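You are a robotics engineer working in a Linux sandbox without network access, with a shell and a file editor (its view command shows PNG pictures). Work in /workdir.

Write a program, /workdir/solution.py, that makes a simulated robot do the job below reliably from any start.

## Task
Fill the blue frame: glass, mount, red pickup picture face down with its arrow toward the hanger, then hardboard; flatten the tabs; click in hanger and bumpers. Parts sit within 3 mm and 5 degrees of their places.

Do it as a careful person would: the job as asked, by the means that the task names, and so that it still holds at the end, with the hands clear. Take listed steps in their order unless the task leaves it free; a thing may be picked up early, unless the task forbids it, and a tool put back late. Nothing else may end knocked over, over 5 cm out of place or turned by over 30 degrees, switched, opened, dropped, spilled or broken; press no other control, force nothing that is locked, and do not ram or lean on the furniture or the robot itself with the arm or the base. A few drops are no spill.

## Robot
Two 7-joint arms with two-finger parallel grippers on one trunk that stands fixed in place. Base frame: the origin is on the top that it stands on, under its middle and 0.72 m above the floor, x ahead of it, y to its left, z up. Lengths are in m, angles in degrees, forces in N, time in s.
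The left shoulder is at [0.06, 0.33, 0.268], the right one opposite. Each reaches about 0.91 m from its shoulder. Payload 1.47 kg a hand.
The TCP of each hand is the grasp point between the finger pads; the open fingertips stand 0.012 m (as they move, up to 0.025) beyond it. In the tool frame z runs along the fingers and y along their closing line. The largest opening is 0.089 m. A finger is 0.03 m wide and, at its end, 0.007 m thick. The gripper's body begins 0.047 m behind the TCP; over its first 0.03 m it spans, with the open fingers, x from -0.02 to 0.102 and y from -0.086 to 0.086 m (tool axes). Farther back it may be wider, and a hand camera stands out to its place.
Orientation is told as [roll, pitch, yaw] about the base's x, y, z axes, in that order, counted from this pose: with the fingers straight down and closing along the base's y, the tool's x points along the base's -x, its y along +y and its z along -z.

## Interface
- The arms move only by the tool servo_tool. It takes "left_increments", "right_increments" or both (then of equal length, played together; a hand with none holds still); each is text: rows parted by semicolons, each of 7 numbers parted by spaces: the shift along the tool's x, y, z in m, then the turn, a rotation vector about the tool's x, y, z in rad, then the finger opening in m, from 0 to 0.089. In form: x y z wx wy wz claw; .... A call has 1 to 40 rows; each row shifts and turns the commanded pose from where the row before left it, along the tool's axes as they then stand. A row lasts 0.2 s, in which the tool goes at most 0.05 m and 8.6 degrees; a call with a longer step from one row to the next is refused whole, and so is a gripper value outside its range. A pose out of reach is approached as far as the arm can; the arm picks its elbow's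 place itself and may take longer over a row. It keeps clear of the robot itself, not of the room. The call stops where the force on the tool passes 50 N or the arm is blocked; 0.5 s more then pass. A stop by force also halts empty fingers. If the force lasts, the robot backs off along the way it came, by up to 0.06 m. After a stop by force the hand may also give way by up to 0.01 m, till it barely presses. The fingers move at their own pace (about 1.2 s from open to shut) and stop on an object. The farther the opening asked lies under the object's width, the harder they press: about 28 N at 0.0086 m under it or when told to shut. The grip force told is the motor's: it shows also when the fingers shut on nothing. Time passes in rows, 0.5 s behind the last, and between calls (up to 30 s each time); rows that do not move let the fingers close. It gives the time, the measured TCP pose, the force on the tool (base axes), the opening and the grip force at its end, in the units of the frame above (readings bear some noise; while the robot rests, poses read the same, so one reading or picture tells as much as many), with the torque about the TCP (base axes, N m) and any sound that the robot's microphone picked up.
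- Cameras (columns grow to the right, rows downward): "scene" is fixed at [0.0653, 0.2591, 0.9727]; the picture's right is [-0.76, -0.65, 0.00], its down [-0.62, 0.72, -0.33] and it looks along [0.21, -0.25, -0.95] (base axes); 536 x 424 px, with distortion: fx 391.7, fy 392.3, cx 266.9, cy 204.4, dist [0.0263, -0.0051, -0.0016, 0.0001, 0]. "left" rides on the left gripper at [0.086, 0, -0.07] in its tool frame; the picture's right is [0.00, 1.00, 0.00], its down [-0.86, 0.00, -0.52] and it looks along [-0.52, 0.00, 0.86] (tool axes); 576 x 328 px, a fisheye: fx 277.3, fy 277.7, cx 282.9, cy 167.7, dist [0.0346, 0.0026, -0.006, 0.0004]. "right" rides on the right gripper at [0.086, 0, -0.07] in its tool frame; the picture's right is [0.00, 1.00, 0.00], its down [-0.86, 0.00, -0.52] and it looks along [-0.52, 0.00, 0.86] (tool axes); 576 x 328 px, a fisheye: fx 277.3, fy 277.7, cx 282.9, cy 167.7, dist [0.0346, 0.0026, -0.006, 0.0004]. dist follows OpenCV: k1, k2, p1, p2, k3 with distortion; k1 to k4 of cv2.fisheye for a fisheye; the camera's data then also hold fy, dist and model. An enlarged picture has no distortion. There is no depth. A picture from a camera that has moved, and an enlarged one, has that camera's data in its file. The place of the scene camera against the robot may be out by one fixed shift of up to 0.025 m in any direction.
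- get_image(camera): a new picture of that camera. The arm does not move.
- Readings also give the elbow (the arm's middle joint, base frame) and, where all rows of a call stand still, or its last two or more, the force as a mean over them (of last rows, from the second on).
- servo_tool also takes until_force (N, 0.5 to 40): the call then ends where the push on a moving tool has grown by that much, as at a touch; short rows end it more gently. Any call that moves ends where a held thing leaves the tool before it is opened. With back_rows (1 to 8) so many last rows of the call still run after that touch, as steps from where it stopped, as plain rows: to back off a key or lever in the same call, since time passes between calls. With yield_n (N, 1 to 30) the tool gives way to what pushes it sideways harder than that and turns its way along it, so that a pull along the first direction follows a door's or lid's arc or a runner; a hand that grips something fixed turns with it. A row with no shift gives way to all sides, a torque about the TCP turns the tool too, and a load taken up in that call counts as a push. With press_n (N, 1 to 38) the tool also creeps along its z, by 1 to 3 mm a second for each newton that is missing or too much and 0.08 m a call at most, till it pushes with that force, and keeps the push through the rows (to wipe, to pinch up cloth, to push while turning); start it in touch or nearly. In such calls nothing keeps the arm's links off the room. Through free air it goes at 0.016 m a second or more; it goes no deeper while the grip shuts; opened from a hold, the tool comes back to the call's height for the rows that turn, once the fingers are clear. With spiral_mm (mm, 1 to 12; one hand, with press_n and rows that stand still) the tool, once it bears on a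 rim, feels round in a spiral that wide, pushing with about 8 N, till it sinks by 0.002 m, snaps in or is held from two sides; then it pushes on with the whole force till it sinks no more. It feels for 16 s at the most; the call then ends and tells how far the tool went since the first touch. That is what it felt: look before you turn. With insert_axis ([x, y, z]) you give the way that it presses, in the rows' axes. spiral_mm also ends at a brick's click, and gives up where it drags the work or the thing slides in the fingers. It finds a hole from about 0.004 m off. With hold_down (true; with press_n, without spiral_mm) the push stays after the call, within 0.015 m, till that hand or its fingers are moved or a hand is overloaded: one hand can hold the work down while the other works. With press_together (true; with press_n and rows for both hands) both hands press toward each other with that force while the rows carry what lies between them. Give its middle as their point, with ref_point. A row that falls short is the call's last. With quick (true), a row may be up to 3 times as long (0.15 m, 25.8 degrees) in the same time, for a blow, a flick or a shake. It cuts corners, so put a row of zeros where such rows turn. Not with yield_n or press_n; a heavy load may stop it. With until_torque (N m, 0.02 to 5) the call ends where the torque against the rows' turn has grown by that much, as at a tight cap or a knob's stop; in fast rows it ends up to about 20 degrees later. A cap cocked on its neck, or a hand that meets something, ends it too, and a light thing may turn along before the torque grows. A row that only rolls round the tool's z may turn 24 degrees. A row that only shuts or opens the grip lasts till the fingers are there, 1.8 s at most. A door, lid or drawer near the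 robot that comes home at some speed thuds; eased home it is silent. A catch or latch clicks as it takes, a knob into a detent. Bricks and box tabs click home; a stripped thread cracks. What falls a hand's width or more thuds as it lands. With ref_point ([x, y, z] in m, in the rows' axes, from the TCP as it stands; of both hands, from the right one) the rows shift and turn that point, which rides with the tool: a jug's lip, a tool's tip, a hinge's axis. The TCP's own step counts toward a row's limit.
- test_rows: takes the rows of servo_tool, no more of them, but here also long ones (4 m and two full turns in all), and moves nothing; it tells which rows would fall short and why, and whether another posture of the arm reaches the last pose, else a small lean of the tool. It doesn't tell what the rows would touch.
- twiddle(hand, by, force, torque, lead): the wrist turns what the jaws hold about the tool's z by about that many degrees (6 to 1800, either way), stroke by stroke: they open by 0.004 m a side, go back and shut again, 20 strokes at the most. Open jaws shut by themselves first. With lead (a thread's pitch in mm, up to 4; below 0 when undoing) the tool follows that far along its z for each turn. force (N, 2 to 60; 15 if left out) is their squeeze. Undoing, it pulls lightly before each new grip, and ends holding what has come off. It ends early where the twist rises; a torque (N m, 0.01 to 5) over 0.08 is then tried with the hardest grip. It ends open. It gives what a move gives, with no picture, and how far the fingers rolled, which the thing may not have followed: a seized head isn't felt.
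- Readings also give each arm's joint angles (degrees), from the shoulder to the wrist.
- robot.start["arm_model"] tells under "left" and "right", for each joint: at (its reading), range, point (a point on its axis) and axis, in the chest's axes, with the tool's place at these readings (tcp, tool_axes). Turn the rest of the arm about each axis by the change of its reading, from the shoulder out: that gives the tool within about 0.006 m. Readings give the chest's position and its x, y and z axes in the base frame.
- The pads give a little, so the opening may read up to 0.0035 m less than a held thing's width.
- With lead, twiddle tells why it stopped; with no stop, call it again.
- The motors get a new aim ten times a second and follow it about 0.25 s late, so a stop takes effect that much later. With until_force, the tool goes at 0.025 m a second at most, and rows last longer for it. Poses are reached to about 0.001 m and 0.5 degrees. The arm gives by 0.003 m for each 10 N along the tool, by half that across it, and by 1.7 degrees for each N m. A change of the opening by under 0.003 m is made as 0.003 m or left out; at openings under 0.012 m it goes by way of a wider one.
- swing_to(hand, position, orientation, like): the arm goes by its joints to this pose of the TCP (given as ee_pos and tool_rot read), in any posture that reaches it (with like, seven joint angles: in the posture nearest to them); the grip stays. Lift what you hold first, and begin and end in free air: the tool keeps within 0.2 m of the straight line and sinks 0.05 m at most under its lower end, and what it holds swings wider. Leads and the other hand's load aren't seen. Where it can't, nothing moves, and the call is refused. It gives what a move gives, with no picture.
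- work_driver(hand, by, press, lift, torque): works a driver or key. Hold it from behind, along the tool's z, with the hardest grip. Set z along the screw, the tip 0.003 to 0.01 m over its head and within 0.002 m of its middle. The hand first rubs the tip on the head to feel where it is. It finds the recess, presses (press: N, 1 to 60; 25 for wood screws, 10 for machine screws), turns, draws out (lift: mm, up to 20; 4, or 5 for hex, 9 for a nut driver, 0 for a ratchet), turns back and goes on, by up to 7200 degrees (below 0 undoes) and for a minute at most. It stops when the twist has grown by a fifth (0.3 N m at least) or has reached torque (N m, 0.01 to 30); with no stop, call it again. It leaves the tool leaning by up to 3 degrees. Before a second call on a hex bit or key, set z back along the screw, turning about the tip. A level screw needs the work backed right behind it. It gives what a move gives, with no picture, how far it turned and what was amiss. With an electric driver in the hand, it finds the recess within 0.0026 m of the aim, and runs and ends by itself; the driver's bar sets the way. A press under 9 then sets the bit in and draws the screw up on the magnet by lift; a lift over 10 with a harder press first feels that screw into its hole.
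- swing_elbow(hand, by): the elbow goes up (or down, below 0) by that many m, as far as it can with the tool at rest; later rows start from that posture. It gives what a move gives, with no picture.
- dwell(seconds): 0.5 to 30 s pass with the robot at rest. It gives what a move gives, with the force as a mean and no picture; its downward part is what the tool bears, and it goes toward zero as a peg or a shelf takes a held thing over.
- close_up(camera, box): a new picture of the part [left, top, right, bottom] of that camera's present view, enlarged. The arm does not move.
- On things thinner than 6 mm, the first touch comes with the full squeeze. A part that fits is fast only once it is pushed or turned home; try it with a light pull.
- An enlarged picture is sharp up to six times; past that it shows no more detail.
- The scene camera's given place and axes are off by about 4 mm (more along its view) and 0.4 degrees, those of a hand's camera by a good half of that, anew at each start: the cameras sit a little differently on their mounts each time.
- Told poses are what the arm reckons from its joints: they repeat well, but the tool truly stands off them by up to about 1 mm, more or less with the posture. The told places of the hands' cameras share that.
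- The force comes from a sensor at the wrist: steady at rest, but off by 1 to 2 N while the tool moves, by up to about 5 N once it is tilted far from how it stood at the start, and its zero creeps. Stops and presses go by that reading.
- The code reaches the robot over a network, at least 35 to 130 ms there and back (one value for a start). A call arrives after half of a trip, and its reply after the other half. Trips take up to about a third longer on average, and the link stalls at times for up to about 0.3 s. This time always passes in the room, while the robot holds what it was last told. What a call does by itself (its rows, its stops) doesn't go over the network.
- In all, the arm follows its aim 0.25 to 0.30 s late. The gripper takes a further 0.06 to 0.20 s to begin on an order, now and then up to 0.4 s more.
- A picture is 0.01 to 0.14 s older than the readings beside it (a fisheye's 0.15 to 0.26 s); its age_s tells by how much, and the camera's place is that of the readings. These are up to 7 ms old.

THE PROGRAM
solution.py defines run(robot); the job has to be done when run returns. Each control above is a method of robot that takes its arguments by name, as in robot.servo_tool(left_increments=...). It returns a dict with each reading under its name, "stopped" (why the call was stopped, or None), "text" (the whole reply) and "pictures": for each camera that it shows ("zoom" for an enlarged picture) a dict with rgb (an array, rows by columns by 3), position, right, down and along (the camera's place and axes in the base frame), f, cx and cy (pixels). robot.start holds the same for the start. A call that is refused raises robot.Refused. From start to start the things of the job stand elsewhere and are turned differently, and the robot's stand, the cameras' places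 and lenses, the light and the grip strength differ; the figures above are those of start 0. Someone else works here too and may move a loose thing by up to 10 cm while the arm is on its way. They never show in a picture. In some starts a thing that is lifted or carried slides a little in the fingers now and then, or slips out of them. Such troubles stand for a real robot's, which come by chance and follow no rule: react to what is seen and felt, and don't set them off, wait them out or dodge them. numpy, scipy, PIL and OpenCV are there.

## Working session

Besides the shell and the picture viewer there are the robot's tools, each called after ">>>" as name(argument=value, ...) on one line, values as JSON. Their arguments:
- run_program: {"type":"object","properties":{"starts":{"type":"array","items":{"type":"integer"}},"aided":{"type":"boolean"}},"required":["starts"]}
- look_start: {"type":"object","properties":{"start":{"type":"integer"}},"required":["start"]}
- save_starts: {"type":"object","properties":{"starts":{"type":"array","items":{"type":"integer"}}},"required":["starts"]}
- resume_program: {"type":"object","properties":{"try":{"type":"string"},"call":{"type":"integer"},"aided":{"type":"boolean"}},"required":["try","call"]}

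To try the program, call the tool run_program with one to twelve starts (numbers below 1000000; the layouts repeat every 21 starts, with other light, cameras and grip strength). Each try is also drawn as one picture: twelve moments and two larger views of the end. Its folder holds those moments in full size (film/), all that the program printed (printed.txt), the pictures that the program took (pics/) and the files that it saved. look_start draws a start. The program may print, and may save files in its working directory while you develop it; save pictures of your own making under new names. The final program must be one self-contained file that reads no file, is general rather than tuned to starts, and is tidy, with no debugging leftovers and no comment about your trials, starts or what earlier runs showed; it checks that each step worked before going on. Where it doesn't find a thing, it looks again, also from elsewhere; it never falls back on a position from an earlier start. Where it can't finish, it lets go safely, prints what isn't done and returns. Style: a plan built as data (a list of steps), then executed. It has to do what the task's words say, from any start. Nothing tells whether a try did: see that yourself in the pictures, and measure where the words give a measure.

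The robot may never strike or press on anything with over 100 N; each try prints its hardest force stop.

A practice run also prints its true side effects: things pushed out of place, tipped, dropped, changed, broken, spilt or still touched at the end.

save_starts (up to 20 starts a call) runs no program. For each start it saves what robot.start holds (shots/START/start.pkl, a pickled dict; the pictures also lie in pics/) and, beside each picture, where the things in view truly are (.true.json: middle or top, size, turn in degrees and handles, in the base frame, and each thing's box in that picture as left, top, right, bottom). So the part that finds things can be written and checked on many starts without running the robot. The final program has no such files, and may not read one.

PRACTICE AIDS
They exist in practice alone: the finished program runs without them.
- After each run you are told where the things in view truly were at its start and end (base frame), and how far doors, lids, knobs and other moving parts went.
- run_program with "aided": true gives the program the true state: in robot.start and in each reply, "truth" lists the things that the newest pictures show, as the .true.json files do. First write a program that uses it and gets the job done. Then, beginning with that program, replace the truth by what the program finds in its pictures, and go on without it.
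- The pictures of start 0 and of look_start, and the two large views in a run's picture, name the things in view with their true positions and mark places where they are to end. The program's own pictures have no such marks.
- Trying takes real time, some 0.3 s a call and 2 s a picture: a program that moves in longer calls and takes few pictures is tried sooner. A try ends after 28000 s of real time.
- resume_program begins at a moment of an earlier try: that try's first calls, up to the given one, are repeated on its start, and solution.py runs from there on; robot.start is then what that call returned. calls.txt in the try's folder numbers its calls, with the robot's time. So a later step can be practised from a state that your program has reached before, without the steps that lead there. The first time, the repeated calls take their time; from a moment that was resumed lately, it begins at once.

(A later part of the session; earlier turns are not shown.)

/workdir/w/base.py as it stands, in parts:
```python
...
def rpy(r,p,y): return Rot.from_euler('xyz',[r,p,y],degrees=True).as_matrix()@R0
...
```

View /workdir/w/t.png

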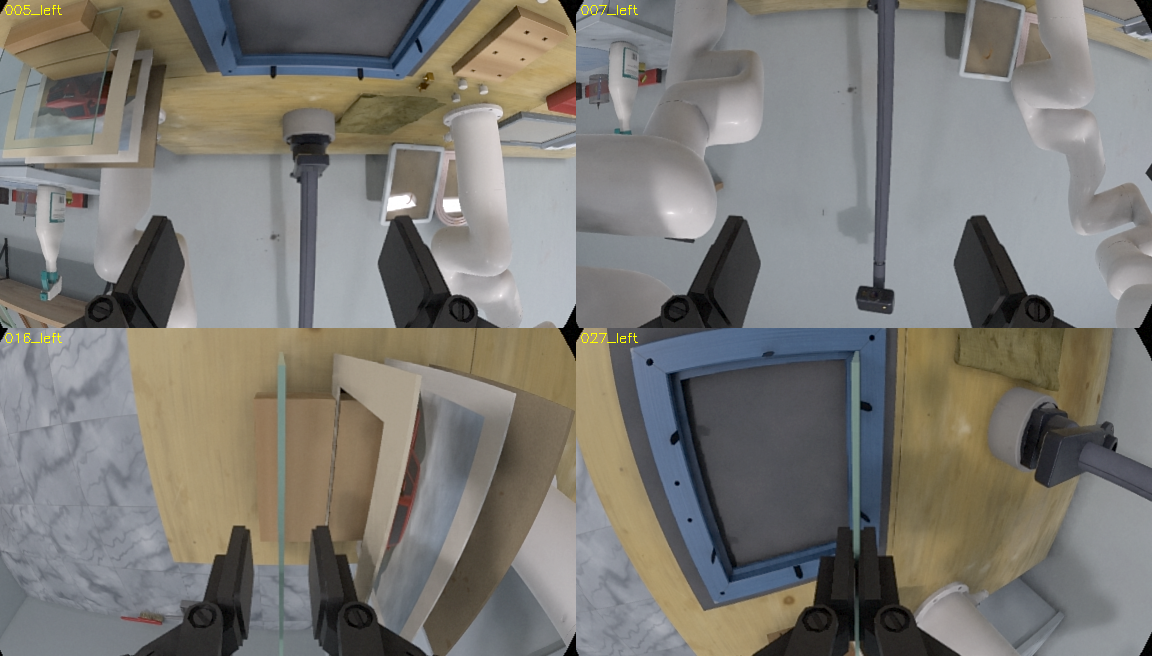

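View /workdir/w/t2.png

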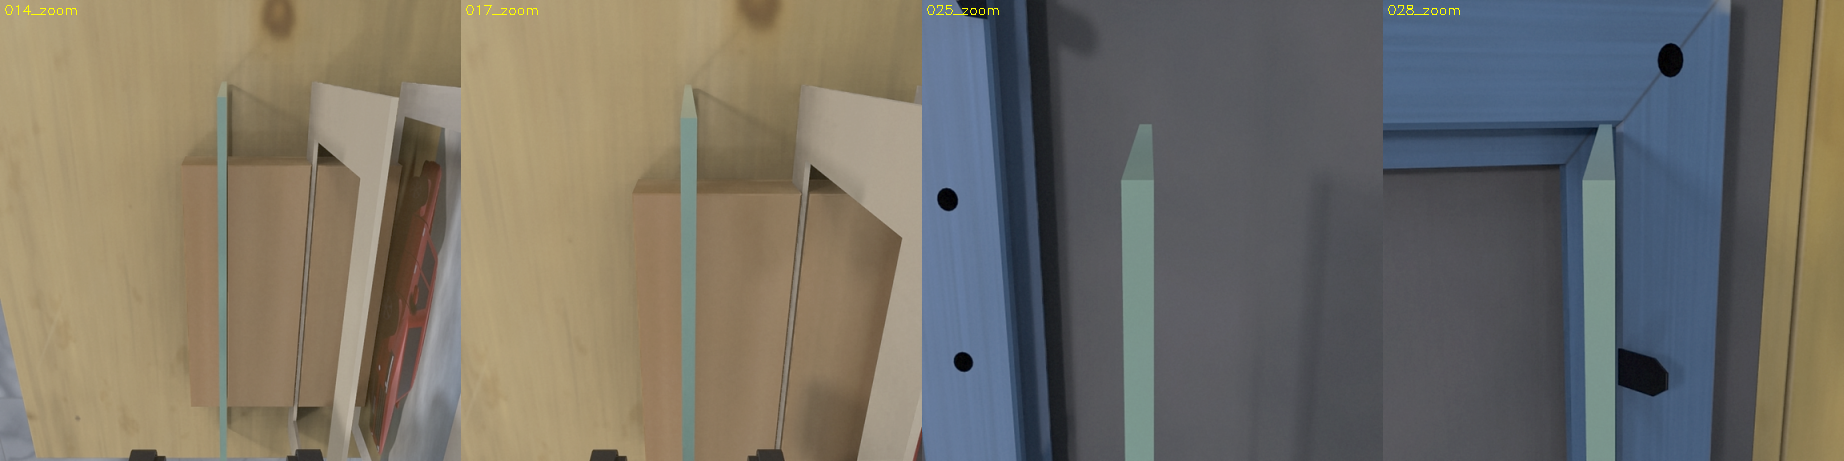

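```bash
cd /workdir; cat > w/ana2.py <<'E'
import sys,glob,pickle; sys.path.insert(0,'w')
import numpy as np
from base import rpy
from scipy.spatial.transform import Rotation as Rot
np.set_printoptions(precision=2,suppress=True,linewidth=150)
a=np.radians(31.2)
N=np.array([[0,1,0],[-np.cos(a),0,-np.sin(a)],[-np.sin(a),0,np.cos(a)]]).T
def show(r,tag):
    for c,p in r['pictures'].items():
        if c=='scene': continue
        for h in('left','right'):
            t=np.array(r[h+'_ee_pos']); R=rpy(*r[h+'_tool_rot'])
            d=R.T@(p['position']-t)
            if np.linalg.norm(d-[0.086,0,-0.07])<0.02:
                C=R.T@np.array([p['right'],p['down'],p['along']]).T
                print(tag,c,h,d*1000,np.degrees(Rot.from_matrix(C@N.T).as_rotvec()),p['f'],p['cx'],p['cy'])
for f in sorted(glob.glob('runs/006_start4/*.pkl'))+sorted(glob.glob('runs/004_start4/*.pkl'))[:4]:
    r=pickle.load(open(f,'rb'))
    if 'left_ee_pos' not in r: print(f,list(r.keys())); continue
    show(r,f[-14:])
for s in range(8): show(pickle.load(open(f'shots/{s}/start.pkl','rb')),s)
E
python3 w/ana2.py
```

```text
runs/006_start4/p001_left.pkl ['stopped', 'text', 'taken', 'truth', 'pictures']
runs/006_start4/p002_left.pkl ['stopped', 'text', 'taken', 'truth', 'pictures']
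runs/006_start4/p003_left.pkl ['stopped', 'text', 'taken', 'truth', 'pictures']
runs/006_start4/p004_left.pkl ['stopped', 'text', '2.45 times; it has an f, cx and cy of its own', 'truth', 'pictures']
runs/006_start4/p005_left.pkl ['stopped', 'text', 'taken', 'truth', 'pictures']
runs/006_start4/p006_left.pkl ['stopped', 'text', '2.45 times; it has an f, cx and cy of its own', 'truth', 'pictures']
runs/006_start4/p007_left.pkl ['stopped', 'text', 'taken', 'truth', 'pictures']
runs/006_start4/p008_left.pkl ['stopped', 'text', 'taken', 'truth', 'pictures']
runs/006_start4/p009_left.pkl ['stopped', 'text', '4.73 times; it has an f, cx and cy of its own', 'truth', 'pictures']
runs/006_start4/p010_left.pkl ['stopped', 'text', 'taken', 'truth', 'pictures']
runs/006_start4/p011_left.pkl ['stopped', 'text', '4.73 times; it has an f, cx and cy of its own', 'truth', 'pictures']
runs/006_start4/p012_scene.pkl ['stopped', 'text', 'taken', 'truth', 'pictures']
runs/004_start4/p001_left.pkl ['stopped', 'text', 'taken', 'truth', 'pictures']
runs/004_start4/p002_left.pkl ['stopped', 'text', '1.73 times; it has an f, cx and cy of its own', 'truth', 'pictures']
runs/004_start4/p003_left.pkl ['stopped', 'text', '4.95 times; it has an f, cx and cy of its own', 'truth', 'pictures']
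runs/004_start4/p004_left.pkl ['stopped', 'text', 'taken', 'truth', 'pictures']
0 right right [ 86.1    0.48 -69.8 ] [ 0.01 -0.   -0.11] 277.3 282.9 167.7
0 left left [ 85.2  -1.1 -71. ] [ 0.04 -0.   -0.11] 277.3 282.9 167.7
1 right right [ 86.3   0.5 -70.2] [-0.    0.1  -0.02] 277.3 282.9 167.7
1 left left [ 85.3  -1.  -70.6] [-0.03  0.12 -0.01] 277.3 282.9 167.7
2 right right [ 86.2   0.8 -70.5] [-0.    0.07 -0.05] 277.3 282.9 167.7
2 left left [ 85.2  -1.1 -70.5] [ 0.02  0.05 -0.06] 277.3 282.9 167.7
3 right right [ 86.3    0.55 -70.1 ] [0.01 0.17 0.08] 277.3 282.9 167.7
3 left left [ 85.23  -1.05 -71.05] [0.02 0.11 0.02] 277.3 282.9 167.7
4 right right [ 86.3    0.95 -70.1 ] [0.03 0.11 0.04] 277.3 282.9 167.7
4 left left [ 85.2  -0.9 -70.9] [-0.02  0.09  0.  ] 277.3 282.9 167.7
5 right right [ 86.4    0.65 -70.2 ] [ 0.05  0.   -0.11] 277.3 282.9 167.7
5 left left [ 85.68  -1.1  -70.65] [ 0.06  0.01 -0.17] 277.3 282.9 167.7
6 right right [ 86.    0.7 -70.1] [ 0.05  0.07 -0.05] 277.3 282.9 167.7
6 left left [ 85.2   -1.05 -70.8 ] [0.07 0.13 0.01] 277.3 282.9 167.7
7 right right [ 86.1    0.55 -69.9 ] [ 0.05 -0.02  0.12] 277.3 282.9 167.7
7 left left [ 85.3  -1.  -70.7] [ 0.05 -0.01  0.06] 277.3 282.9 167.7
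```

```bash
cd /workdir; cat > w/core.py <<'E'
import math

import cv2
import numpy as np
from scipy.optimize import least_squares
from scipy.spatial.transform import Rotation

# --------------------------------------------------------------------------- poses
X, Y, Z = np.eye(3)
TOOL_DOWN = np.diag([-1.0, 1.0, -1.0])


class Trouble(Exception):
    """A step did not work."""


def unit(v):
    return np.asarray(v, float) / np.linalg.norm(v)


def wrap(degrees):
    return (degrees + 180.0) % 360.0 - 180.0


def azimuth(v):
    return math.degrees(math.atan2(v[1], v[0]))


def heading(degrees):
    return np.array([math.cos(math.radians(degrees)), math.sin(math.radians(degrees)), 0.0])


def spin(vector):
    """The rotation matrix of a rotation vector."""
    return cv2.Rodrigues(np.asarray(vector, float))[0]


def turn(axis, degrees):
    return spin(np.asarray(axis, float) * math.radians(degrees))


def rotvec(rotation):
    return Rotation.from_matrix(rotation).as_rotvec()


def pose(place=(0, 0, 0), rotation=np.eye(3)):
    result = np.eye(4)
    result[:3, :3], result[:3, 3] = rotation, place
    return result


def nudge(six):
    return pose(six[:3], spin(six[3:6]))


def inverse(a):
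    return pose(-a[:3, :3].T @ a[:3, 3], a[:3, :3].T)


def apply(a, points):
    return np.asarray(points, float) @ a[:3, :3].T + a[:3, 3]


def shifted(a, by):
    return pose(a[:3, 3] + by, a[:3, :3])


def at_height(a, z):
    return pose([a[0, 3], a[1, 3], z], a[:3, :3])


def turned(a, axis, degrees, about):
    rotation = turn(axis, degrees)
    return pose(about + rotation @ (a[:3, 3] - about), rotation @ a[:3, :3])


def placed(rotation, local, place):
    """The pose with this rotation that puts its own point `local` at `place`."""
    return pose(np.asarray(place, float) - rotation @ np.asarray(local, float), rotation)


def downward(yaw, pitch=0.0, roll=0.0):
    """Fingers down, the camera looking toward `yaw`; a positive pitch steepens its view."""
    return turn(Z, yaw) @ turn(Y, pitch) @ turn(X, roll) @ TOOL_DOWN


def gap(a, b):
    """Distance and angle (degrees) between two poses."""
    return np.linalg.norm(a[:3, 3] - b[:3, 3]), math.degrees(np.linalg.norm(rotvec(a[:3, :3].T @ b[:3, :3])))


def between(a, b, step, degrees):
    """Even steps from pose a (left out) to pose b."""
    distance, angle = gap(a, b)
    count = max(1, math.ceil(distance / step - 1e-6), math.ceil(angle / degrees - 1e-6))
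    whole = rotvec(a[:3, :3].T @ b[:3, :3])
    return [pose(a[:3, 3] + (b[:3, 3] - a[:3, 3]) * s, a[:3, :3] @ spin(whole * s))
            for s in np.arange(1, count + 1) / count]


# --------------------------------------------------------------------------- pictures
CAMERA_MOUNT = pose([0.086, 0.0, -0.07], turn(Y, -31.2) @ turn(Z, 90))


class View:
    """A picture with the camera that took it."""

    def __init__(self, picture, correction=np.eye(4)):
        self.rgb = np.asarray(picture["rgb"])
        axes = np.array([picture["right"], picture["down"], picture["along"]], float).T
        self.told = pose(picture["position"], Rotation.from_matrix(axes).as_matrix())
        self.camera = self.told @ correction
        self.lens = np.array([[picture["f"], 0, picture["cx"]],
                              [0, picture.get("fy", picture["f"]), picture["cy"]], [0, 0, 1.0]])
        self.model = picture.get("model")
        self.dist = np.array(picture["dist"], float) if self.model else None

    @property
    def eye(self):
        return self.camera[:3, 3]

    def project(self, points, camera=None):
        points = np.asarray(points, float)
        local = apply(inverse(self.camera if camera is None else camera), points.reshape(-1, 3))
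        flat = local[:, :2] / np.maximum(local[:, 2:], 1e-4)
        radius = np.maximum(np.linalg.norm(flat, axis=1, keepdims=True), 1e-9)
        if self.model == "fisheye":
            angle = np.arctan(radius)
            flat = flat / radius * angle * np.polyval([*self.dist[::-1], 1], angle ** 2)
        elif self.model:
            flat = flat * np.polyval([self.dist[1], self.dist[0], 1], np.minimum(radius, 1.5) ** 2)
        return (flat * np.diag(self.lens)[:2] + self.lens[:2, 2]).reshape(points.shape[:-1] + (2,))

    def ray(self, pixels):
        pixels = np.asarray(pixels, float)
        flat = pixels.reshape(-1, 1, 2)
        if self.model == "fisheye":
            flat = cv2.fisheye.undistortPoints(flat, self.lens, self.dist)
        else:
            flat = cv2.undistortPoints(flat, self.lens, self.dist)
        rays = np.c_[flat.reshape(-1, 2), np.ones(len(flat))] @ self.camera[:3, :3].T
        return (rays / np.linalg.norm(rays, axis=1, keepdims=True)).reshape(pixels.shape[:-1] + (3,))

    def on_plane(self, pixels, point, normal=Z):
        rays = self.ray(pixels)
        return self.eye + rays * (((point - self.eye) @ normal) / (rays @ normal))[..., None]

    def inside(self, pixels, margin=2):
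        height, width = self.rgb.shape[:2]
        return np.all((pixels >= margin) & (pixels <= np.array([width, height]) - 1 - margin), axis=-1)

    def sample(self, pixels):
        """Colours at a two-dimensional array of pixels."""
        pixels = np.asarray(pixels, np.float32)
        return cv2.remap(self.rgb.astype(np.float32), pixels[..., 0], pixels[..., 1], cv2.INTER_LINEAR,
                         borderMode=cv2.BORDER_REPLICATE)

    def scale(self, point):
        """Pixels to the metre at a point."""
        return self.lens[0, 0] / apply(inverse(self.camera), point)[2]


# --------------------------------------------------------------------------- kinematics
class Chain:
    """One arm's kinematics, from the robot's own model."""

    def __init__(self, model, chest):
        self.zero = np.array(model["at"], float)
        self.limits = np.array(model["range"], float)
        self.points = apply(chest, model["point"])
        self.axes = np.array([unit(a) for a in model["axis"]]) @ chest[:3, :3].T
        self.tool = chest @ pose(model["tcp"], Rotation.from_matrix(np.array(model["tool_axes"]).T).as_matrix())

    def forward(self, joints):
        """The tool's pose, and a point on each joint's axis with that axis."""
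        rotation, shift, points, axes = np.eye(3), np.zeros(3), [], []
        for point, axis, angle in zip(self.points, self.axes, np.radians(joints - self.zero)):
            points.append(rotation @ point + shift)
            axes.append(rotation @ axis)
            rotation = rotation @ spin(axis * angle)
            shift = points[-1] - rotation @ point
        return pose(shift, rotation) @ self.tool, np.array(points), np.array(axes)

    def solve(self, joints, target, rounds, free=np.ones(7)):
        """The least change of the free joints that reaches the target, or None."""
        joints = np.array(joints, float)
        for _ in range(rounds):
            tool, points, axes = self.forward(joints)
            error = np.r_[target[:3, 3] - tool[:3, 3], 0.3 * rotvec(target[:3, :3] @ tool[:3, :3].T)]
            if np.linalg.norm(error) < 5e-4:
                return joints
            jacobian = np.vstack([np.cross(axes, tool[:3, 3] - points).T, 0.3 * axes.T]) * free
            change = jacobian.T @ np.linalg.solve(jacobian @ jacobian.T + 1e-5 * np.eye(6), error)
            joints += np.degrees(change) * min(1.0, 0.6 / np.abs(change).max())
        return None

    def room(self, joints):
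        """Degrees left to the nearest joint limit."""
        return min((joints - self.limits[:, 0]).min(), (self.limits[:, 1] - joints).min())

    def follow(self, joints, path):
        """The postures that the servo takes along a path of poses, or None where it would fall short."""
        postures, here = [], self.forward(joints)[0]
        for target in path:
            for here in between(here, target, 0.025, 10.0):
                before, joints = joints, self.solve(joints, here, 6)
                if joints is None or self.room(joints) < 3 or np.abs(joints - before).max() > 35:
                    return None
                postures.append(joints)
        return postures

    def postures(self, target):
        """Elbow-up postures that reach a pose."""
        found = []
        wrist = apply(target, [0, 0, -0.25]) - self.points[0]
        for swivel in (0, -25, 25, -50, 50):
            seed = np.array([azimuth(wrist) * self.axes[0][2] - 0.8 * swivel, -10, swivel, 125, 0, 70, 0.0])
            tool = self.forward(seed)[0]
            seed[6] = np.degrees(rotvec(target[:3, :3] @ tool[:3, :3].T) @ self.forward(seed)[2][6])
            joints = self.solve(seed, target, 30, np.array([1, 1, 0, 1, 1, 1, 1.0]))
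            if joints is not None and self.room(wrap(joints)) > 4:
                found.append(wrap(joints))
        return found
E
cat > w/arm0.py <<'E'


# --------------------------------------------------------------------------- arms
OPEN = 0.088


class Arm:
    def __init__(self, cell, side):
        self.cell, self.robot, self.side = cell, cell.robot, side
        start = self.robot.start
        self.chain = Chain(cell.arm_model[side], pose(start["chest position"], np.array(start["chest axes"]).T))
        self.aim = self.tool
        self.opening = min(OPEN, self.width)
        self.correction = np.eye(4)

    def reading(self, name):
        return np.array(self.cell.readings[f"{self.side}_{name}"], float)

    @property
    def tool(self):
        angles = Rotation.from_euler("xyz", self.reading("tool_rot"), degrees=True)
        return pose(self.reading("ee_pos"), angles.as_matrix() @ TOOL_DOWN)

    @property
    def joints(self):
        return self.reading("joint angles")

    @property
    def width(self):
        return float(self.reading("grip_width"))

    def rows(self, path):
        text, here = [], self.aim
        for there in path:
            step = inverse(here) @ there
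            text.append(" ".join(f"{v:.6f}" for v in (*step[:3, 3], *rotvec(step[:3, :3]), self.opening)))
            here = there
        return "; ".join(text)

    def play(self, path, **options):
        """One call of the servo, a row to each pose; gives why it stopped, or None."""
        reply = self.robot.servo_tool(**{f"{self.side}_increments": self.rows(path)}, **options)
        self.cell.readings = reply
        self.aim = self.tool if reply["stopped"] or "press_n" in options else path[-1]
        return reply["stopped"]

    def move(self, *targets, step=0.035, degrees=7.5, **options):
        path = [self.aim]
        for target in targets:
            path += between(path[-1], target, step, degrees)
        for first in range(1, len(path), 40):
            stopped = self.play(path[first:first + 40], **options)
            if stopped:
                return stopped
        return None

    def grip(self, opening):
        self.opening = opening
        self.play([self.aim])

    def swing(self, target, joints):
        angles = Rotation.from_matrix(target[:3, :3] @ TOOL_DOWN.T).as_euler("xyz", degrees=True)
        self.cell.readings = self.robot.swing_to(hand=self.side, position=target[:3, 3].tolist(),
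                                                 orientation=angles.tolist(), like=list(map(float, joints)))
        self.aim = self.tool if self.cell.readings["stopped"] else target

    def settle(self, target, local=(0, 0, 0), within=0.0003, tries=4):
        for _ in range(tries):
            tool = self.tool
            if np.linalg.norm(apply(tool, local) - apply(target, local)) < within and gap(tool, target)[1] < 0.3:
                break
            self.move(self.aim @ inverse(tool) @ target)

    def wide(self):
        return View(self.robot.get_image(camera=self.side)["pictures"][self.side], self.correction)

    def zoom(self, box):
        return View(self.robot.close_up(camera=self.side, box=[int(round(v)) for v in box])["pictures"]["zoom"], self.correction)


class Cell:
    def __init__(self, robot):
        self.robot, self.readings = robot, robot.start
        self.arm_model = robot.start.get("arm_model") or ARM_MODEL
        self.left, self.right = Arm(self, "left"), Arm(self, "right")
E
python3 - <<'E'
import pickle
D=pickle.load(open('/workdir/shots/0/start.pkl','rb'))
open('/workdir/w/dev.py','w').write('''

ARM_MODEL = %r
import pickle
np.set_printoptions(precision=2, suppress=True, linewidth=170)
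class Spy:
    def __init__(s, robot, verbose=True):
        s.r=robot; s.start=robot.start; s.Refused=robot.Refused; s.n=0; s.last=robot.start; s.truth=robot.start.get('truth'); s.verbose=verbose
    def __getattr__(s,name):
        f=getattr(s.r,name)
        def call(**kw):
            r=f(**kw); s.n+=1
            if 'truth' in r: s.truth=r['truth']
            if 'left_ee_pos' in r:
                s.last=r
                if s.verbose:
                  for h in ('left','right'):
                    if h+'_increments' in kw or kw.get('hand')==h or (name=='dwell'):
                        extra={k:v for k,v in kw.items() if 'incre' not in k and k not in('hand','position','orientation','like')}
                        odd={k:v for k,v in r.items() if k not in('stopped','text','t','truth','pictures') and not k.startswith(('left','right','chest'))}
                        print('#%%d %%.1f %%s %%s'%%(s.n,r['t'],name[:5],h[0]),r[h+'_ee_pos'],r[h+'_tool_rot'],'F',r[h+'_contact_force'],'T',r[h+'_ft_torque'],'w',r[h+'_grip_width'],r[h+'_gripper_force'],'q',[round(x) for x in r[h+'_joint angles']],extra or '',r['stopped'] or '',odd or '')
            if name in('get_image','close_up'):
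                p=list(r['pictures'].values())[0]
                pickle.dump(dict(pic=p,camera=kw['camera'],read={k:v for k,v in s.last.items() if k not in('pictures','truth')},truth=r.get('truth')),open('p%%03d.pkl'%%s.n,'wb'))
                if s.verbose: print('#%%d'%%s.n,name,kw)
            return r
        return call
    def true(s,name):
        t=s.truth['things'] if isinstance(s.truth,dict) else s.truth
        return [x for x in t if name in x['name']]
    def say(s,*names):
        for n in names:
            for x in s.true(n): print('   TRUE',x['name'],x['centre'],x.get('yaw'),x.get('tilt'),x.get('foot_top_z'),x.get('now',''))
''' % (D['arm_model'],))
E
cat > w/e4.py <<'E'
def run(robot):
    robot=Spy(robot); c=Cell(robot)
    F=np.array([0.295,0.01,0.02])
    park={'left':pose([0.40,0.30,0.30],downward(180)),'right':pose([0.38,-0.38,0.28],downward(180))}
    for a in (c.right,c.left): a.swing(park[a.side],a.chain.postures(park[a.side])[0])
    for a in (c.left,c.right):
        sg=1 if a.side=='left' else -1
        a.grip(0.0)
        for yaw,pitch,d in ((90,20,0.26),(180,20,0.26),(270,20,0.26),(180,-10,0.26),(135,25,0.2),(90,0,0.3),(20,20,0.3)):
            R=downward(sg*yaw,pitch)
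            T=placed(R,apply(CAMERA_MOUNT,[0,-0.03,d]),F)
            q=a.chain.postures(T)
            print(yaw,pitch,q)
            a.swing(T,q[0])
            a.play([a.aim]*2)
            a.wide(); a.zoom([130,0,436,300])
        # small corrections
        for k in range(3):
            T=shifted(a.aim,np.array([0.02,-0.01,-0.01])*(-1)**k)
            a.move(T)
            for i in range(4):
                print('   err',(a.tool[:3,3]-T[:3,3])*1000,np.degrees(rotvec(a.tool[:3,:3]@T[:3,:3].T)))
                a.move(a.aim@inverse(a.tool)@T)
        a.swing(park[a.side],a.chain.postures(park[a.side])[0])
E
cat w/core.py w/arm0.py w/dev.py w/e4.py > solution.py
cat > w/t1.py <<'E'
exec(open('/workdir/solution.py').read())
D=pickle.load(open('/workdir/shots/0/start.pkl','rb'))
print(CAMERA_MOUNT)
import time
for side,sg in (('left',1),('right',-1)):
    ch=Chain(D['arm_model'][side],pose(D['chest position'],np.array(D['chest axes']).T))
    for yaw,pitch,d in ((90,20,0.26),(180,20,0.26),(270,20,0.26),(180,-10,0.26),(135,25,0.2),(90,0,0.3),(20,20,0.3)):
        T=placed(downward(sg*yaw,pitch),apply(CAMERA_MOUNT,[0,-0.03,d]),[0.295,0.01,0.02])
        t=time.time(); q=ch.postures(T); print(side,yaw,T[:3,3],len(q),q[0],time.time()-t)
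E
python3 w/t1.py
```

```text
[[ 0.   -0.86 -0.52  0.09]
 [ 1.    0.    0.    0.  ]
 [ 0.   -0.52  0.86 -0.07]
 [ 0.    0.    0.    1.  ]]
left 90 [0.29 0.05 0.19] 5 [ 44.49 -26.12   0.   153.99  22.31  40.   -61.2 ] 0.006765842437744141
left 180 [0.26 0.01 0.19] 5 [ 66.55 -20.3    0.   147.72 -25.31  47.21  83.01] 0.005660295486450195
left 270 [ 0.29 -0.03  0.19] 5 [ 61.58   8.1    0.   112.82  -9.62  77.01 155.2 ] 0.004925727844238281
left 180 [0.35 0.01 0.18] 5 [ 44.75   0.77   0.   122.96   7.84  63.61  40.78] 0.0045680999755859375
left 135 [0.25 0.05 0.12] 5 [ 53.67 -27.58   0.   172.27 -19.21  11.15  26.72] 0.006263017654418945
left 90 [ 0.29 -0.03  0.22] 5 [ 57.14  -6.45   0.   125.07  -0.    61.37 -32.88] 0.004149436950683594
left 20 [0.32 0.02 0.22] 5 [  40.47   -4.6     0.    122.51   18.11   73.09 -126.55] 0.004753589630126953
right 90 [ 0.29 -0.03  0.19] 5 [ 47.05 -22.96   0.   151.74  22.03  38.39 -58.75] 0.005776882171630859
right 180 [0.26 0.01 0.19] 5 [ 67.77 -16.43   0.   144.24 -25.52  47.3   84.47] 0.005799055099487305
right 270 [0.29 0.05 0.19] 5 [ 62.64  11.29   0.   108.61  -9.22  78.17 155.99] 0.00447535514831543
right 180 [0.35 0.01 0.18] 5 [ 46.42   3.34   0.   119.95   8.06  63.87  42.44] 0.004581928253173828
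right 135 [ 0.25 -0.03  0.12] 5 [ 55.03 -23.06   0.   168.75 -23.85  10.53  32.63] 0.006064176559448242
right 90 [0.29 0.05 0.22] 5 [ 58.5   -3.26   0.   121.62   0.    61.65 -31.47] 0.0044591426849365234
right 20 [0.32 0.   0.22] 5 [  42.39   -2.17    0.    119.93   18.52   72.69 -124.76] 0.0044269561767578125
```

```bash
cd /workdir; sed -i 's/(135,25,0.2)/(135,5,0.22)/' w/e4.py; cat w/core.py w/arm0.py w/dev.py w/e4.py > solution.py
```

```text
(no output)
```

>>> run_program(starts=[4,3], aided=true)

```text
start 4: the program ran to its end; ended at 92 s after 92 calls; force stops 0; side effects: none; picture: runs/007_start4/film.png
truly, at the start (base frame, m): blue frame middle [0.295, 0.01, 0.011], turned 90.0 degrees; glass pane middle [0.332, 0.285, 0.069], turned 90.0 degrees; window mount middle [0.294, 0.285, 0.069], turned 90.0 degrees; red pickup picture middle [0.256, 0.285, 0.069], turned 90.0 degrees; small hardboard back middle [0.218, 0.285, 0.069], turned 90.0 degrees; wall bumper middle [0.389, -0.174, 0.008], turned -91.0 degrees; wall bumper middle [0.146, -0.228, 0.008], turned 132.0 degrees; wall bumper middle [0.194, -0.208, 0.008], turned -108.0 degrees; wall bumper middle [0.187, -0.254, 0.008], turned 74.0 degrees; brass hanger middle [0.178, -0.151, 0.006], turned 9.0 degrees; left steel tab middle [0.295, -0.083, 0.026], turned to 100.0 degrees (shut 0.0, open 100.0); right steel tab middle [0.295, 0.103, 0.026], turned to 100.0 degrees (shut 0.0, open 100.0); far left steel tab middle [0.227, -0.04, 0.026], turned to 100.0 degrees (shut 0.0, open 100.0); far right steel tab middle [0.227, 0.06, 0.026], turned to 100.0 degrees (shut 0.0, open 100.0); scrap tray middle [0.29, -0.5, 0.013], turned 90.0 degrees
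truly, at the end (base frame, m): blue frame middle [0.295, 0.01, 0.011], turned 90.0 degrees; glass pane middle [0.332, 0.285, 0.069], turned 90.0 degrees; window mount middle [0.294, 0.285, 0.069], turned 90.0 degrees; red pickup picture middle [0.256, 0.285, 0.069], turned 90.0 degrees; small hardboard back middle [0.218, 0.285, 0.069], turned 90.0 degrees; wall bumper middle [0.389, -0.174, 0.008], turned -91.0 degrees; wall bumper middle [0.146, -0.228, 0.008], turned 132.0 degrees; wall bumper middle [0.194, -0.208, 0.008], turned -108.0 degrees; wall bumper middle [0.187, -0.254, 0.008], turned 74.0 degrees; brass hanger middle [0.178, -0.151, 0.006], turned 9.0 degrees; scrap tray middle [0.29, -0.5, 0.013], turned 90.0 degrees; right steel tab middle [0.295, 0.103, 0.026], turned to 100.0 degrees (shut 0.0, open 100.0); near right steel tab middle [0.363, 0.06, 0.026], turned to 100.0 degrees (shut 0.0, open 100.0); left steel tab middle [0.295, -0.083, 0.026], turned to 100.0 degrees (shut 0.0, open 100.0); far right steel tab middle [0.227, 0.06, 0.026], turned to 100.0 degrees (shut 0.0, open 100.0); near left steel tab middle [0.363, -0.04, 0.026], turned to 100.0 degrees (shut 0.0, open 100.0)
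truly, parts that move: left steel tab turns from 0 (shut) to 100 (open) degrees: 100 at the start, 100 to 100 on the way, 100 at the end; right steel tab turns from 0 (shut) to 100 (open) degrees: 100 at the start, 100 to 100 on the way, 100 at the end; far left steel tab turns from 0 (shut) to 100 (open) degrees: 100 at the start, 100 to 100 on the way, 100 at the end; far right steel tab turns from 0 (shut) to 100 (open) degrees: 100 at the start, 100 to 100 on the way, 100 at the end; near right steel tab turns from 0 (shut) to 100 (open) degrees: 100 at the start, 100 to 100 on the way, 100 at the end; near left steel tab turns from 0 (shut) to 100 (open) degrees: 100 at the start, 100 to 100 on the way, 100 at the end
2] T [0.05, -0.02, -0.02] w 0.0 22.9 q [49, 0, -10, 119, 18, 72, -128]   
   err [-0.04 -0.21 -0.52] [0.03 0.09 0.1 ]
#80 80.0 servo r [0.3405, -0.0092, 0.2152] [-0.1, 19.8, -20.2] F [0.0, -0.3, 0.1] T [0.04, 0.0, -0.01] w 0.0 22.9 q [49, 0, -9, 119, 18, 72, -127]   
   err [-0.84  0.39  0.28] [-0.16 -0.16 -0.17]
#81 80.8 servo r [0.3422, -0.0096, 0.2156] [-0.1, 19.8, -20.3] F [0.1, -0.4, 0.0] T [0.06, 0.01, -0.02] w 0.0 22.6 q [49, 0, -9, 119, 18, 72, -127]   
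#82 81.6 servo r [0.322, -0.0004, 0.2254] [-0.1, 19.8, -20.3] F [0.2, -0.5, -0.1] T [0.08, 0.02, -0.02] w 0.0 23.2 q [50, -2, -8, 120, 18, 73, -124]   
   err [-0.1  -0.57  0.09] [-0.12 -0.06 -0.17]
#83 82.4 servo r [0.3222, 0.0008, 0.2253] [-0.1, 19.8, -20.3] F [0.1, -0.4, 0.0] T [0.06, 0.01, -0.01] w 0.0 22.4 q [50, -2, -8, 120, 18, 73, -124]   
   err [ 0.1   0.63 -0.01] [-0.12 -0.06 -0.17]
#84 83.2 servo r [0.322, -0.0004, 0.2255] [0.4, 20.0, -19.6] F [0.0, -0.5, 0.2] T [0.06, -0.01, -0.03] w 0.0 22.7 q [50, -2, -8, 120, 18, 72, -125]   
   err [-0.1  -0.57  0.19] [ 0.39 -0.03  0.36]
#85 84.0 servo r [0.322, 0.0008, 0.2253] [-0.1, 19.8, -20.3] F [0.1, -0.4, 0.1] T [0.06, 0.01, -0.02] w 0.0 22.8 q [50, -2, -8, 120, 18, 73, -124]   
   err [-0.1   0.63 -0.01] [-0.12 -0.06 -0.17]
#86 84.9 servo r [0.3223, -0.0003, 0.2253] [-0.1, 19.8, -20.3] F [0.2, -0.3, -0.1] T [0.04, 0.02, -0.01] w 0.0 22.1 q [50, -2, -8, 120, 18, 73, -124]   
#87 85.7 servo r [0.3424, -0.0099, 0.2149] [-0.1, 19.9, -20.2] F [0.0, -0.6, 0.1] T [0.08, -0.01, -0.03] w 0.0 22.3 q [49, 0, -9, 119, 18, 72, -127]   
   err [ 0.11  0.07 -0.14] [-0.07 -0.18 -0.2 ]
#88 86.5 servo r [0.3422, -0.0101, 0.2151] [-0.3, 20.3, -19.8] F [0.0, -0.1, 0.1] T [0.01, 0.0, 0.0] w 0.0 22.9 q [49, 0, -9, 118, 18, 73, -128]   
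   err [-0.09 -0.13  0.06] [-0.11  0.26  0.27]
#89 87.4 servo r [0.3419, -0.0101, 0.2147] [0.0, 20.2, -20.0] F [-0.1, -0.3, -0.5] T [0.06, 0.01, -0.01] w 0.0 23.8 q [49, 0, -9, 119, 18, 72, -128]   
   err [-0.39 -0.13 -0.34] [ 0.12  0.07 -0.04]
#90 88.2 servo r [0.3431, -0.0101, 0.2149] [0.0, 20.2, -20.0] F [-0.1, -0.4, 0.0] T [0.06, -0.02, -0.02] w 0.0 22.7 q [49, 0, -9, 119, 18, 72, -128]   
   err [ 0.81 -0.13 -0.14] [ 0.12  0.07 -0.04]
#91 89.0 servo r [0.342, -0.01, 0.2159] [0.0, 20.2, -19.9] F [0.0, -0.4, 0.0] T [0.06, 0.0, -0.02] w 0.0 23.3 q [49, 0, -9, 119, 18, 73, -128]   
#92 92.2 swing r [0.3796, -0.38, 0.2798] [-0.2, -0.1, 179.9] F [-0.4, -0.3, -0.1] T [0.04, -0.05, -0.01] w 0.0 22.6 q [-8, -30, -1, 136, 0, 74, -8]

start 3: the program ran to its end; ended at 93 s after 92 calls; force stops 0; side effects: none; picture: runs/007_start3/film.png
truly, at the start (base frame, m): blue frame middle [0.295, 0.01, 0.011], turned 90.0 degrees; glass pane middle [0.332, 0.285, 0.069], turned 90.0 degrees; window mount middle [0.294, 0.285, 0.069], turned 90.0 degrees; red pickup picture middle [0.256, 0.285, 0.069], turned 90.0 degrees; small hardboard back middle [0.218, 0.285, 0.069], turned 90.0 degrees; wall bumper middle [0.18, 0.037, 0.008], turned -172.0 degrees; wall bumper middle [0.424, -0.144, 0.008], turned -40.0 degrees; wall bumper middle [0.379, -0.148, 0.008], turned -78.0 degrees; wall bumper middle [0.292, -0.309, 0.008], turned -168.0 degrees; brass hanger middle [0.127, -0.254, 0.006], turned 106.0 degrees; left steel tab middle [0.295, -0.083, 0.026], turned to 100.0 degrees (shut 0.0, open 100.0); right steel tab middle [0.295, 0.103, 0.026], turned to 100.0 degrees (shut 0.0, open 100.0)
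truly, at the end (base frame, m): blue frame middle [0.295, 0.01, 0.011], turned 90.0 degrees; glass pane middle [0.332, 0.285, 0.069], turned 90.0 degrees; window mount middle [0.294, 0.285, 0.069], turned 90.0 degrees; red pickup picture middle [0.256, 0.285, 0.069], turned 90.0 degrees; small hardboard back middle [0.218, 0.285, 0.069], turned 90.0 degrees; wall bumper middle [0.18, 0.037, 0.008], turned -172.0 degrees; wall bumper middle [0.424, -0.144, 0.008], turned -40.0 degrees; wall bumper middle [0.379, -0.148, 0.008], turned -78.0 degrees; wall bumper middle [0.292, -0.309, 0.008], turned -168.0 degrees; brass hanger middle [0.127, -0.254, 0.006], turned 106.0 degrees; scrap tray middle [0.29, -0.5, 0.013], turned 90.0 degrees; right steel tab middle [0.295, 0.103, 0.026], turned to 100.0 degrees (shut 0.0, open 100.0); near right steel tab middle [0.363, 0.06, 0.026], turned to 100.0 degrees (shut 0.0, open 100.0); left steel tab middle [0.295, -0.083, 0.026], turned to 100.0 degrees (shut 0.0, open 100.0); far right steel tab middle [0.227, 0.06, 0.026], turned to 100.0 degrees (shut 0.0, open 100.0); near left steel tab middle [0.363, -0.04, 0.026], turned to 100.0 degrees (shut 0.0, open 100.0)
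truly, parts that move: left steel tab turns from 0 (shut) to 100 (open) degrees: 100 at the start, 100 to 100 on the way, 100 at the end; right steel tab turns from 0 (shut) to 100 (open) degrees: 100 at the start, 100 to 100 on the way, 100 at the end; far right steel tab turns from 0 (shut) to 100 (open) degrees: 100 at the start, 100 to 100 on the way, 100 at the end; near right steel tab turns from 0 (shut) to 100 (open) degrees: 100 at the start, 100 to 100 on the way, 100 at the end; far left steel tab turns from 0 (shut) to 100 (open) degrees: 100 at the start, 100 to 100 on the way, 100 at the end; near left steel tab turns from 0 (shut) to 100 (open) degrees: 100 at the start, 100 to 100 on the way, 100 at the end
141] [-0.1, 20.0, -20.1] F [0.1, 0.0, 0.0] T [-0.01, 0.01, 0.0] w 0.0 20.0 q [48, 0, -9, 119, 18, 72, -127]   
   err [ 0.76  0.79 -0.82] [-0.09  0.03 -0.07]
#80 80.2 servo r [0.3412, -0.01, 0.2151] [-0.1, 20.0, -20.1] F [0.1, 0.0, 0.0] T [-0.01, 0.02, -0.01] w 0.0 20.6 q [48, 0, -9, 119, 18, 72, -127]   
   err [-0.14 -0.41  0.18] [-0.09  0.03 -0.07]
#81 81.0 servo r [0.3412, -0.01, 0.2147] [0.3, 19.9, -19.6] F [0.2, -0.1, 0.1] T [0.01, 0.03, -0.01] w 0.0 21.5 q [48, 0, -9, 119, 18, 72, -128]   
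#82 81.8 servo r [0.3207, -0.0003, 0.2249] [0.3, 19.9, -19.6] F [0.1, 0.0, 0.1] T [-0.01, 0.0, 0.0] w 0.0 20.7 q [50, -2, -7, 120, 18, 72, -125]   
   err [-0.5  -0.76 -0.21] [-0.09  0.03  0.03]
#83 82.8 servo r [0.3216, 0.001, 0.2254] [0.3, 19.9, -19.6] F [0.2, -0.1, 0.0] T [0.02, 0.03, -0.01] w 0.0 19.8 q [50, -2, -7, 120, 18, 72, -125]   
   err [0.4  0.54 0.29] [-0.09  0.03  0.03]
#84 83.6 servo r [0.3216, 0.0009, 0.2254] [0.3, 19.9, -19.6] F [0.4, 0.0, -0.1] T [0.0, 0.06, 0.0] w 0.0 20.3 q [50, -2, -7, 120, 18, 72, -125]   
   err [0.4  0.44 0.29] [-0.09  0.03  0.03]
#85 84.4 servo r [0.3206, 0.0009, 0.2244] [0.3, 19.9, -19.6] F [0.3, 0.1, -0.1] T [-0.01, 0.05, 0.0] w 0.0 20.8 q [50, -2, -7, 120, 18, 72, -125]   
   err [-0.6   0.44 -0.71] [-0.09  0.03  0.03]
#86 85.2 servo r [0.3219, -0.0001, 0.2256] [0.8, 20.2, -19.5] F [0.1, 0.2, 0.1] T [-0.03, 0.01, 0.0] w 0.0 21.0 q [49, -2, -7, 120, 19, 72, -125]   
#87 86.0 servo r [0.3418, -0.0101, 0.2153] [0.8, 20.2, -19.4] F [0.2, 0.0, 0.1] T [-0.01, 0.03, 0.0] w 0.0 20.8 q [48, 0, -8, 119, 19, 72, -128]   
   err [ 0.31  0.09 -0.13] [0.11 0.29 0.2 ]
#88 86.8 servo r [0.3413, -0.0102, 0.2152] [1.1, 19.8, -19.9] F [0.0, -0.1, 0.1] T [0.01, -0.01, -0.01] w 0.0 20.1 q [48, -1, -8, 120, 18, 71, -128]   
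   err [-0.19 -0.01 -0.23] [ 0.24 -0.18 -0.4 ]
#89 87.6 servo r [0.3414, -0.01, 0.2151] [0.6, 19.5, -19.5] F [0.2, 0.1, 0.1] T [-0.02, 0.03, 0.0] w 0.0 20.2 q [48, 0, -8, 120, 18, 71, -128]   
   err [-0.09  0.19 -0.33] [-0.3  -0.31  0.17]
#90 88.5 servo r [0.3416, -0.01, 0.2163] [0.8, 20.2, -19.4] F [0.2, 0.0, 0.1] T [-0.01, 0.04, 0.0] w 0.0 20.5 q [48, 0, -8, 119, 19, 72, -128]   
   err [0.11 0.19 0.87] [0.11 0.29 0.2 ]
#91 89.3 servo r [0.3407, -0.0107, 0.215] [0.6, 19.7, -19.9] F [-0.3, -0.2, 0.1] T [0.02, -0.01, -0.02] w 0.0 20.8 q [48, -1, -8, 120, 18, 71, -128]   
#92 92.5 swing r [0.3797, -0.3803, 0.2792] [0.1, 0.0, -180.0] F [-0.1, 0.2, 0.2] T [-0.02, -0.01, -0.01] w 0.0 21.2 q [-8, -30, -1, 137, 0, 74, -9]
```

```bash
cd /workdir; ls runs; grep -v -E "get_image|close_up" runs/*_start3/printed.txt | cut -c1-200 | sed -n '1,200p' | grep -E "err|swing"
```

```text
002_start1
004_start4
005_start4
006_start4
007_start3
007_start4
#1 3.4 swing r [0.3797, -0.3797, 0.2798] [-0.2, 0.0, -180.0] F [0.1, 0.2, 0.2] T [-0.02, 0.01, 0.0] w 0.0888 0.1 q [-8, -30, -1, 136, 0, 74, -9]   
#2 7.0 swing l [0.4002, 0.3005, 0.3003] [0.1, 0.3, -179.9] F [-0.1, 0.1, 0.1] T [-0.02, -0.02, 0.0] w 0.0888 0.1 q [5, -27, 0, 131, 0, 76, 5]   
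#4 11.1 swing l [0.2944, 0.0459, 0.186] [0.1, 19.8, 90.1] F [-0.1, 0.3, 0.0] T [-0.05, -0.01, 0.01] w 0.0 22.4 q [44, -26, 0, 154, 22, 40, -61]   
#8 16.0 swing l [0.2595, 0.01, 0.1861] [0.0, 20.0, 179.9] F [-0.3, 0.0, 0.1] T [-0.02, -0.04, -0.01] w 0.0 23.1 q [68, -20, -1, 148, -26, 47, 83]   
#12 19.4 swing l [0.2952, -0.0262, 0.1853] [0.0, 20.1, -89.7] F [-0.2, -0.1, 0.1] T [0.01, -0.02, -0.01] w 0.0 22.7 q [59, 8, 3, 113, -10, 77, 156]   
#16 23.6 swing l [0.3469, 0.0094, 0.1814] [0.3, -9.9, 179.9] F [-0.1, -0.2, 0.0] T [0.02, 0.0, 0.0] w 0.0 22.4 q [44, 1, 0, 123, 8, 63, 41]   
#20 26.3 swing l [0.2877, 0.0168, 0.1534] [0.0, 4.9, 134.8] F [0.1, 0.2, 0.2] T [-0.05, 0.03, -0.01] w 0.0 22.7 q [52, -13, 2, 145, -1, 43, 9]   
#24 29.2 swing l [0.295, -0.0345, 0.222] [0.1, -0.1, 90.0] F [0.0, -0.5, -0.1] T [0.05, 0.0, 0.0] w 0.0 22.8 q [57, -6, 0, 125, 0, 62, -33]   
#28 33.0 swing l [0.3217, 0.0198, 0.2252] [-0.2, 19.8, 19.9] F [-0.1, -0.1, 0.2] T [0.02, -0.02, 0.0] w 0.0 22.3 q [42, -5, -1, 123, 18, 73, -126]   
   err [0.36 0.01 0.18] [-0.02 -0.22  0.03]
   err [-0.14 -0.19 -0.72] [-0.1   0.28  0.1 ]
   err [-0.24 -0.19  0.88] [-0.02 -0.22  0.03]
   err [-0.54  0.01 -0.52] [ 0.07 -0.19 -0.  ]
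   err [-0.2   0.27  0.29] [-0.26 -0.1   0.2 ]
   err [-0.1  -0.03 -0.01] [ 0.39  0.03 -0.34]
   err [0.1  0.27 0.09] [-0.18 -0.06  0.27]
   err [-0.    0.17 -0.01] [-0.18 -0.06  0.17]
   err [ 0.3  -0.16  0.18] [ 0.12 -0.07  0.06]
   err [ 0.    0.14 -0.32] [ 0.15 -0.16 -0.04]
   err [ 0.2   0.24 -0.22] [-0.49  0.25  0.04]
   err [-0.1  -0.16  0.78] [ 0.07 -0.19 -0.01]
#47 49.8 swing l [0.3995, 0.3003, 0.2997] [-0.1, 0.1, -179.8] F [0.1, -0.1, 0.2] T [0.02, 0.01, 0.0] w 0.0 22.6 q [3, -27, 1, 131, 1, 76, 5]   
#49 53.7 swing r [0.2953, -0.0259, 0.1857] [-0.1, 20.0, -90.2] F [0.0, 0.3, 0.0] T [-0.05, 0.01, -0.01] w 0.0 21.1 q [46, -23, 1, 152, 23, 38, -59]   
#53 58.5 swing r [0.2594, 0.0098, 0.1857] [0.1, 19.8, -180.0] F [-0.1, 0.2, 0.1] T [-0.02, -0.02, 0.0] w 0.0 20.6 q [64, -16, 4, 144, -24, 47, 83]   
#57 62.0 swing r [0.2951, 0.0463, 0.1861] [0.3, 19.9, 90.1] F [0.1, 0.2, 0.2] T [0.0, 0.0, 0.01] w 0.0 20.3 q [57, 12, 6, 108, -10, 78, 157]   
#61 66.3 swing r [0.3474, 0.0097, 0.181] [0.1, -10.2, 179.8] F [0.0, 0.2, 0.1] T [-0.03, 0.0, 0.0] w 0.0 20.8 q [41, 4, 6, 120, 8, 64, 43]   
#65 69.0 swing r [0.288, 0.0029, 0.153] [0.1, 5.2, -134.7] F [-0.1, 0.1, 0.0] T [-0.02, 0.01, 0.0] w 0.0 20.3 q [54, -10, 2, 142, -1, 42, 12]   
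#69 71.9 swing r [0.2947, 0.054, 0.2217] [0.2, 0.1, -90.0] F [0.1, 0.2, 0.0] T [-0.01, 0.02, 0.0] w 0.0 20.6 q [57, -3, 2, 122, 0, 61, -32]   
#73 75.7 swing r [0.3217, -0.0002, 0.2245] [-0.1, 20.1, -20.0] F [0.2, 0.2, 0.1] T [-0.04, 0.02, 0.0] w 0.0 20.5 q [50, -2, -7, 120, 18, 73, -125]   
   err [-0.24 -0.01  0.08] [-0.05  0.13 -0.07]
   err [-0.24 -0.41  0.38] [-0.09  0.03 -0.07]
   err [ 0.76  0.79 -0.82] [-0.09  0.03 -0.07]
   err [-0.14 -0.41  0.18] [-0.09  0.03 -0.07]
   err [-0.5  -0.76 -0.21] [-0.09  0.03  0.03]
   err [0.4  0.54 0.29] [-0.09  0.03  0.03]
   err [0.4  0.44 0.29] [-0.09  0.03  0.03]
   err [-0.6   0.44 -0.71] [-0.09  0.03  0.03]
   err [ 0.31  0.09 -0.13] [0.11 0.29 0.2 ]
   err [-0.19 -0.01 -0.23] [ 0.24 -0.18 -0.4 ]
   err [-0.09  0.19 -0.33] [-0.3  -0.31  0.17]
   err [0.11 0.19 0.87] [0.11 0.29 0.2 ]
#92 92.5 swing r [0.3797, -0.3803, 0.2792] [0.1, 0.0, -180.0] F [-0.1, 0.2, 0.2] T [-0.02, -0.01, -0.01] w 0.0 21.2 q [-8, -30, -1, 137, 0, 74, -9]   
```

```bash
cd /workdir; python3 - <<'E'
s=open('w/dev.py').read()
s=s.replace("class Spy:","LOG=open('log.txt','w',buffering=1)\ndef log(*a): print(*a,file=LOG)\nclass Spy:").replace("print('#","log('#").replace("print('   TRUE","log('   TRUE")
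open('w/dev.py','w').write(s)
E
cat > w/e5.py <<'E'
def run(robot):
    robot=Spy(robot,False); c=Cell(robot); a=c.left
    T0=pose([0.33,0.05,0.15],downward(120))
    a.swing(T0,a.chain.postures(T0)[0])
    def rep(tag,T): log(tag,'cmd',(T[:3,3]-T0[:3,3])*1000,np.degrees(rotvec(T[:3,:3]@T0[:3,:3].T)),'got',(a.tool[:3,3]-T0[:3,3])*1000,np.degrees(rotvec(a.tool[:3,:3]@T0[:3,:3].T)))
    for k in list(range(9))+list(range(7,-1,-1)):
        T=shifted(T0,X*0.0003*k); a.move(T); rep('x',T)
    for k in range(7):
        T=shifted(T0,Z*0.0003*k); a.move(T); rep('z',T)
    for k in range(8):
        T=turned(T0,X,0.15*k,T0[:3,3]); a.move(T); rep('rx',T)
    for k in range(8):
        T=shifted(T0,X*0.0003*k); a.move(shifted(T,Z*0.02),T); rep('x via up',T)
    for k in range(8):
        T=shifted(T0,X*0.0003*k); a.swing(T,a.joints); rep('x swing',T)
    for k in range(8):
        T=shifted(T0,X*0.0003*k); a.move(shifted(T,Z*0.005)); a.move(T,until_force=5,step=0.002); rep('x until',T)
E
cat w/core.py w/arm0.py w/dev.py w/e5.py > solution.py
```

```text
(no output)
```

>>> run_program(starts=[4])

```text
start 4: the program ran to its end; ended at 61 s after 65 calls; force stops 0; side effects: none; picture: runs/008_start4/film.png
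truly, at the start (base frame, m): blue frame middle [0.295, 0.01, 0.011], turned 90.0 degrees; glass pane middle [0.332, 0.285, 0.069], turned 90.0 degrees; window mount middle [0.294, 0.285, 0.069], turned 90.0 degrees; red pickup picture middle [0.256, 0.285, 0.069], turned 90.0 degrees; small hardboard back middle [0.218, 0.285, 0.069], turned 90.0 degrees; wall bumper middle [0.389, -0.174, 0.008], turned -91.0 degrees; wall bumper middle [0.146, -0.228, 0.008], turned 132.0 degrees; wall bumper middle [0.194, -0.208, 0.008], turned -108.0 degrees; wall bumper middle [0.187, -0.254, 0.008], turned 74.0 degrees; brass hanger middle [0.178, -0.151, 0.006], turned 9.0 degrees; left steel tab middle [0.295, -0.083, 0.026], turned to 100.0 degrees (shut 0.0, open 100.0); right steel tab middle [0.295, 0.103, 0.026], turned to 100.0 degrees (shut 0.0, open 100.0); far left steel tab middle [0.227, -0.04, 0.026], turned to 100.0 degrees (shut 0.0, open 100.0); far right steel tab middle [0.227, 0.06, 0.026], turned to 100.0 degrees (shut 0.0, open 100.0); scrap tray middle [0.29, -0.5, 0.013], turned 90.0 degrees
truly, at the end (base frame, m): blue frame middle [0.295, 0.01, 0.011], turned 90.0 degrees; glass pane middle [0.332, 0.285, 0.069], turned 90.0 degrees; window mount middle [0.294, 0.285, 0.069], turned 90.0 degrees; red pickup picture middle [0.256, 0.285, 0.069], turned 90.0 degrees; small hardboard back middle [0.218, 0.285, 0.069], turned 90.0 degrees; wall bumper middle [0.389, -0.174, 0.008], turned -91.0 degrees; wall bumper middle [0.146, -0.228, 0.008], turned 132.0 degrees; wall bumper middle [0.194, -0.208, 0.008], turned -108.0 degrees; wall bumper middle [0.187, -0.254, 0.008], turned 74.0 degrees; brass hanger middle [0.178, -0.151, 0.006], turned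 9.0 degrees; right steel tab middle [0.295, 0.103, 0.026], turned to 100.0 degrees (shut 0.0, open 100.0); far right steel tab middle [0.227, 0.06, 0.026], turned to 100.0 degrees (shut 0.0, open 100.0); left steel tab middle [0.295, -0.083, 0.026], turned to 100.0 degrees (shut 0.0, open 100.0); far left steel tab middle [0.227, -0.04, 0.026], turned to 100.0 degrees (shut 0.0, open 100.0); rag middle [0.005, -0.14, 0.002], its own corners [[0.096, -0.243, 0.001], [0.115, -0.214, 0.003], [-0.101, -0.205, 0.004], [-0.112, -0.21, 0.001]], 50% lying open; scrap tray middle [0.29, -0.5, 0.013], turned 90.0 degrees
truly, parts that move: left steel tab turns from 0 (shut) to 100 (open) degrees: 100 at the start, 100 to 100 on the way, 100 at the end; right steel tab turns from 0 (shut) to 100 (open) degrees: 100 at the start, 100 to 100 on the way, 100 at the end; far left steel tab turns from 0 (shut) to 100 (open) degrees: 100 at the start, 100 to 100 on the way, 100 at the end; far right steel tab turns from 0 (shut) to 100 (open) degrees: 100 at the start, 100 to 100 on the way, 100 at the end
```

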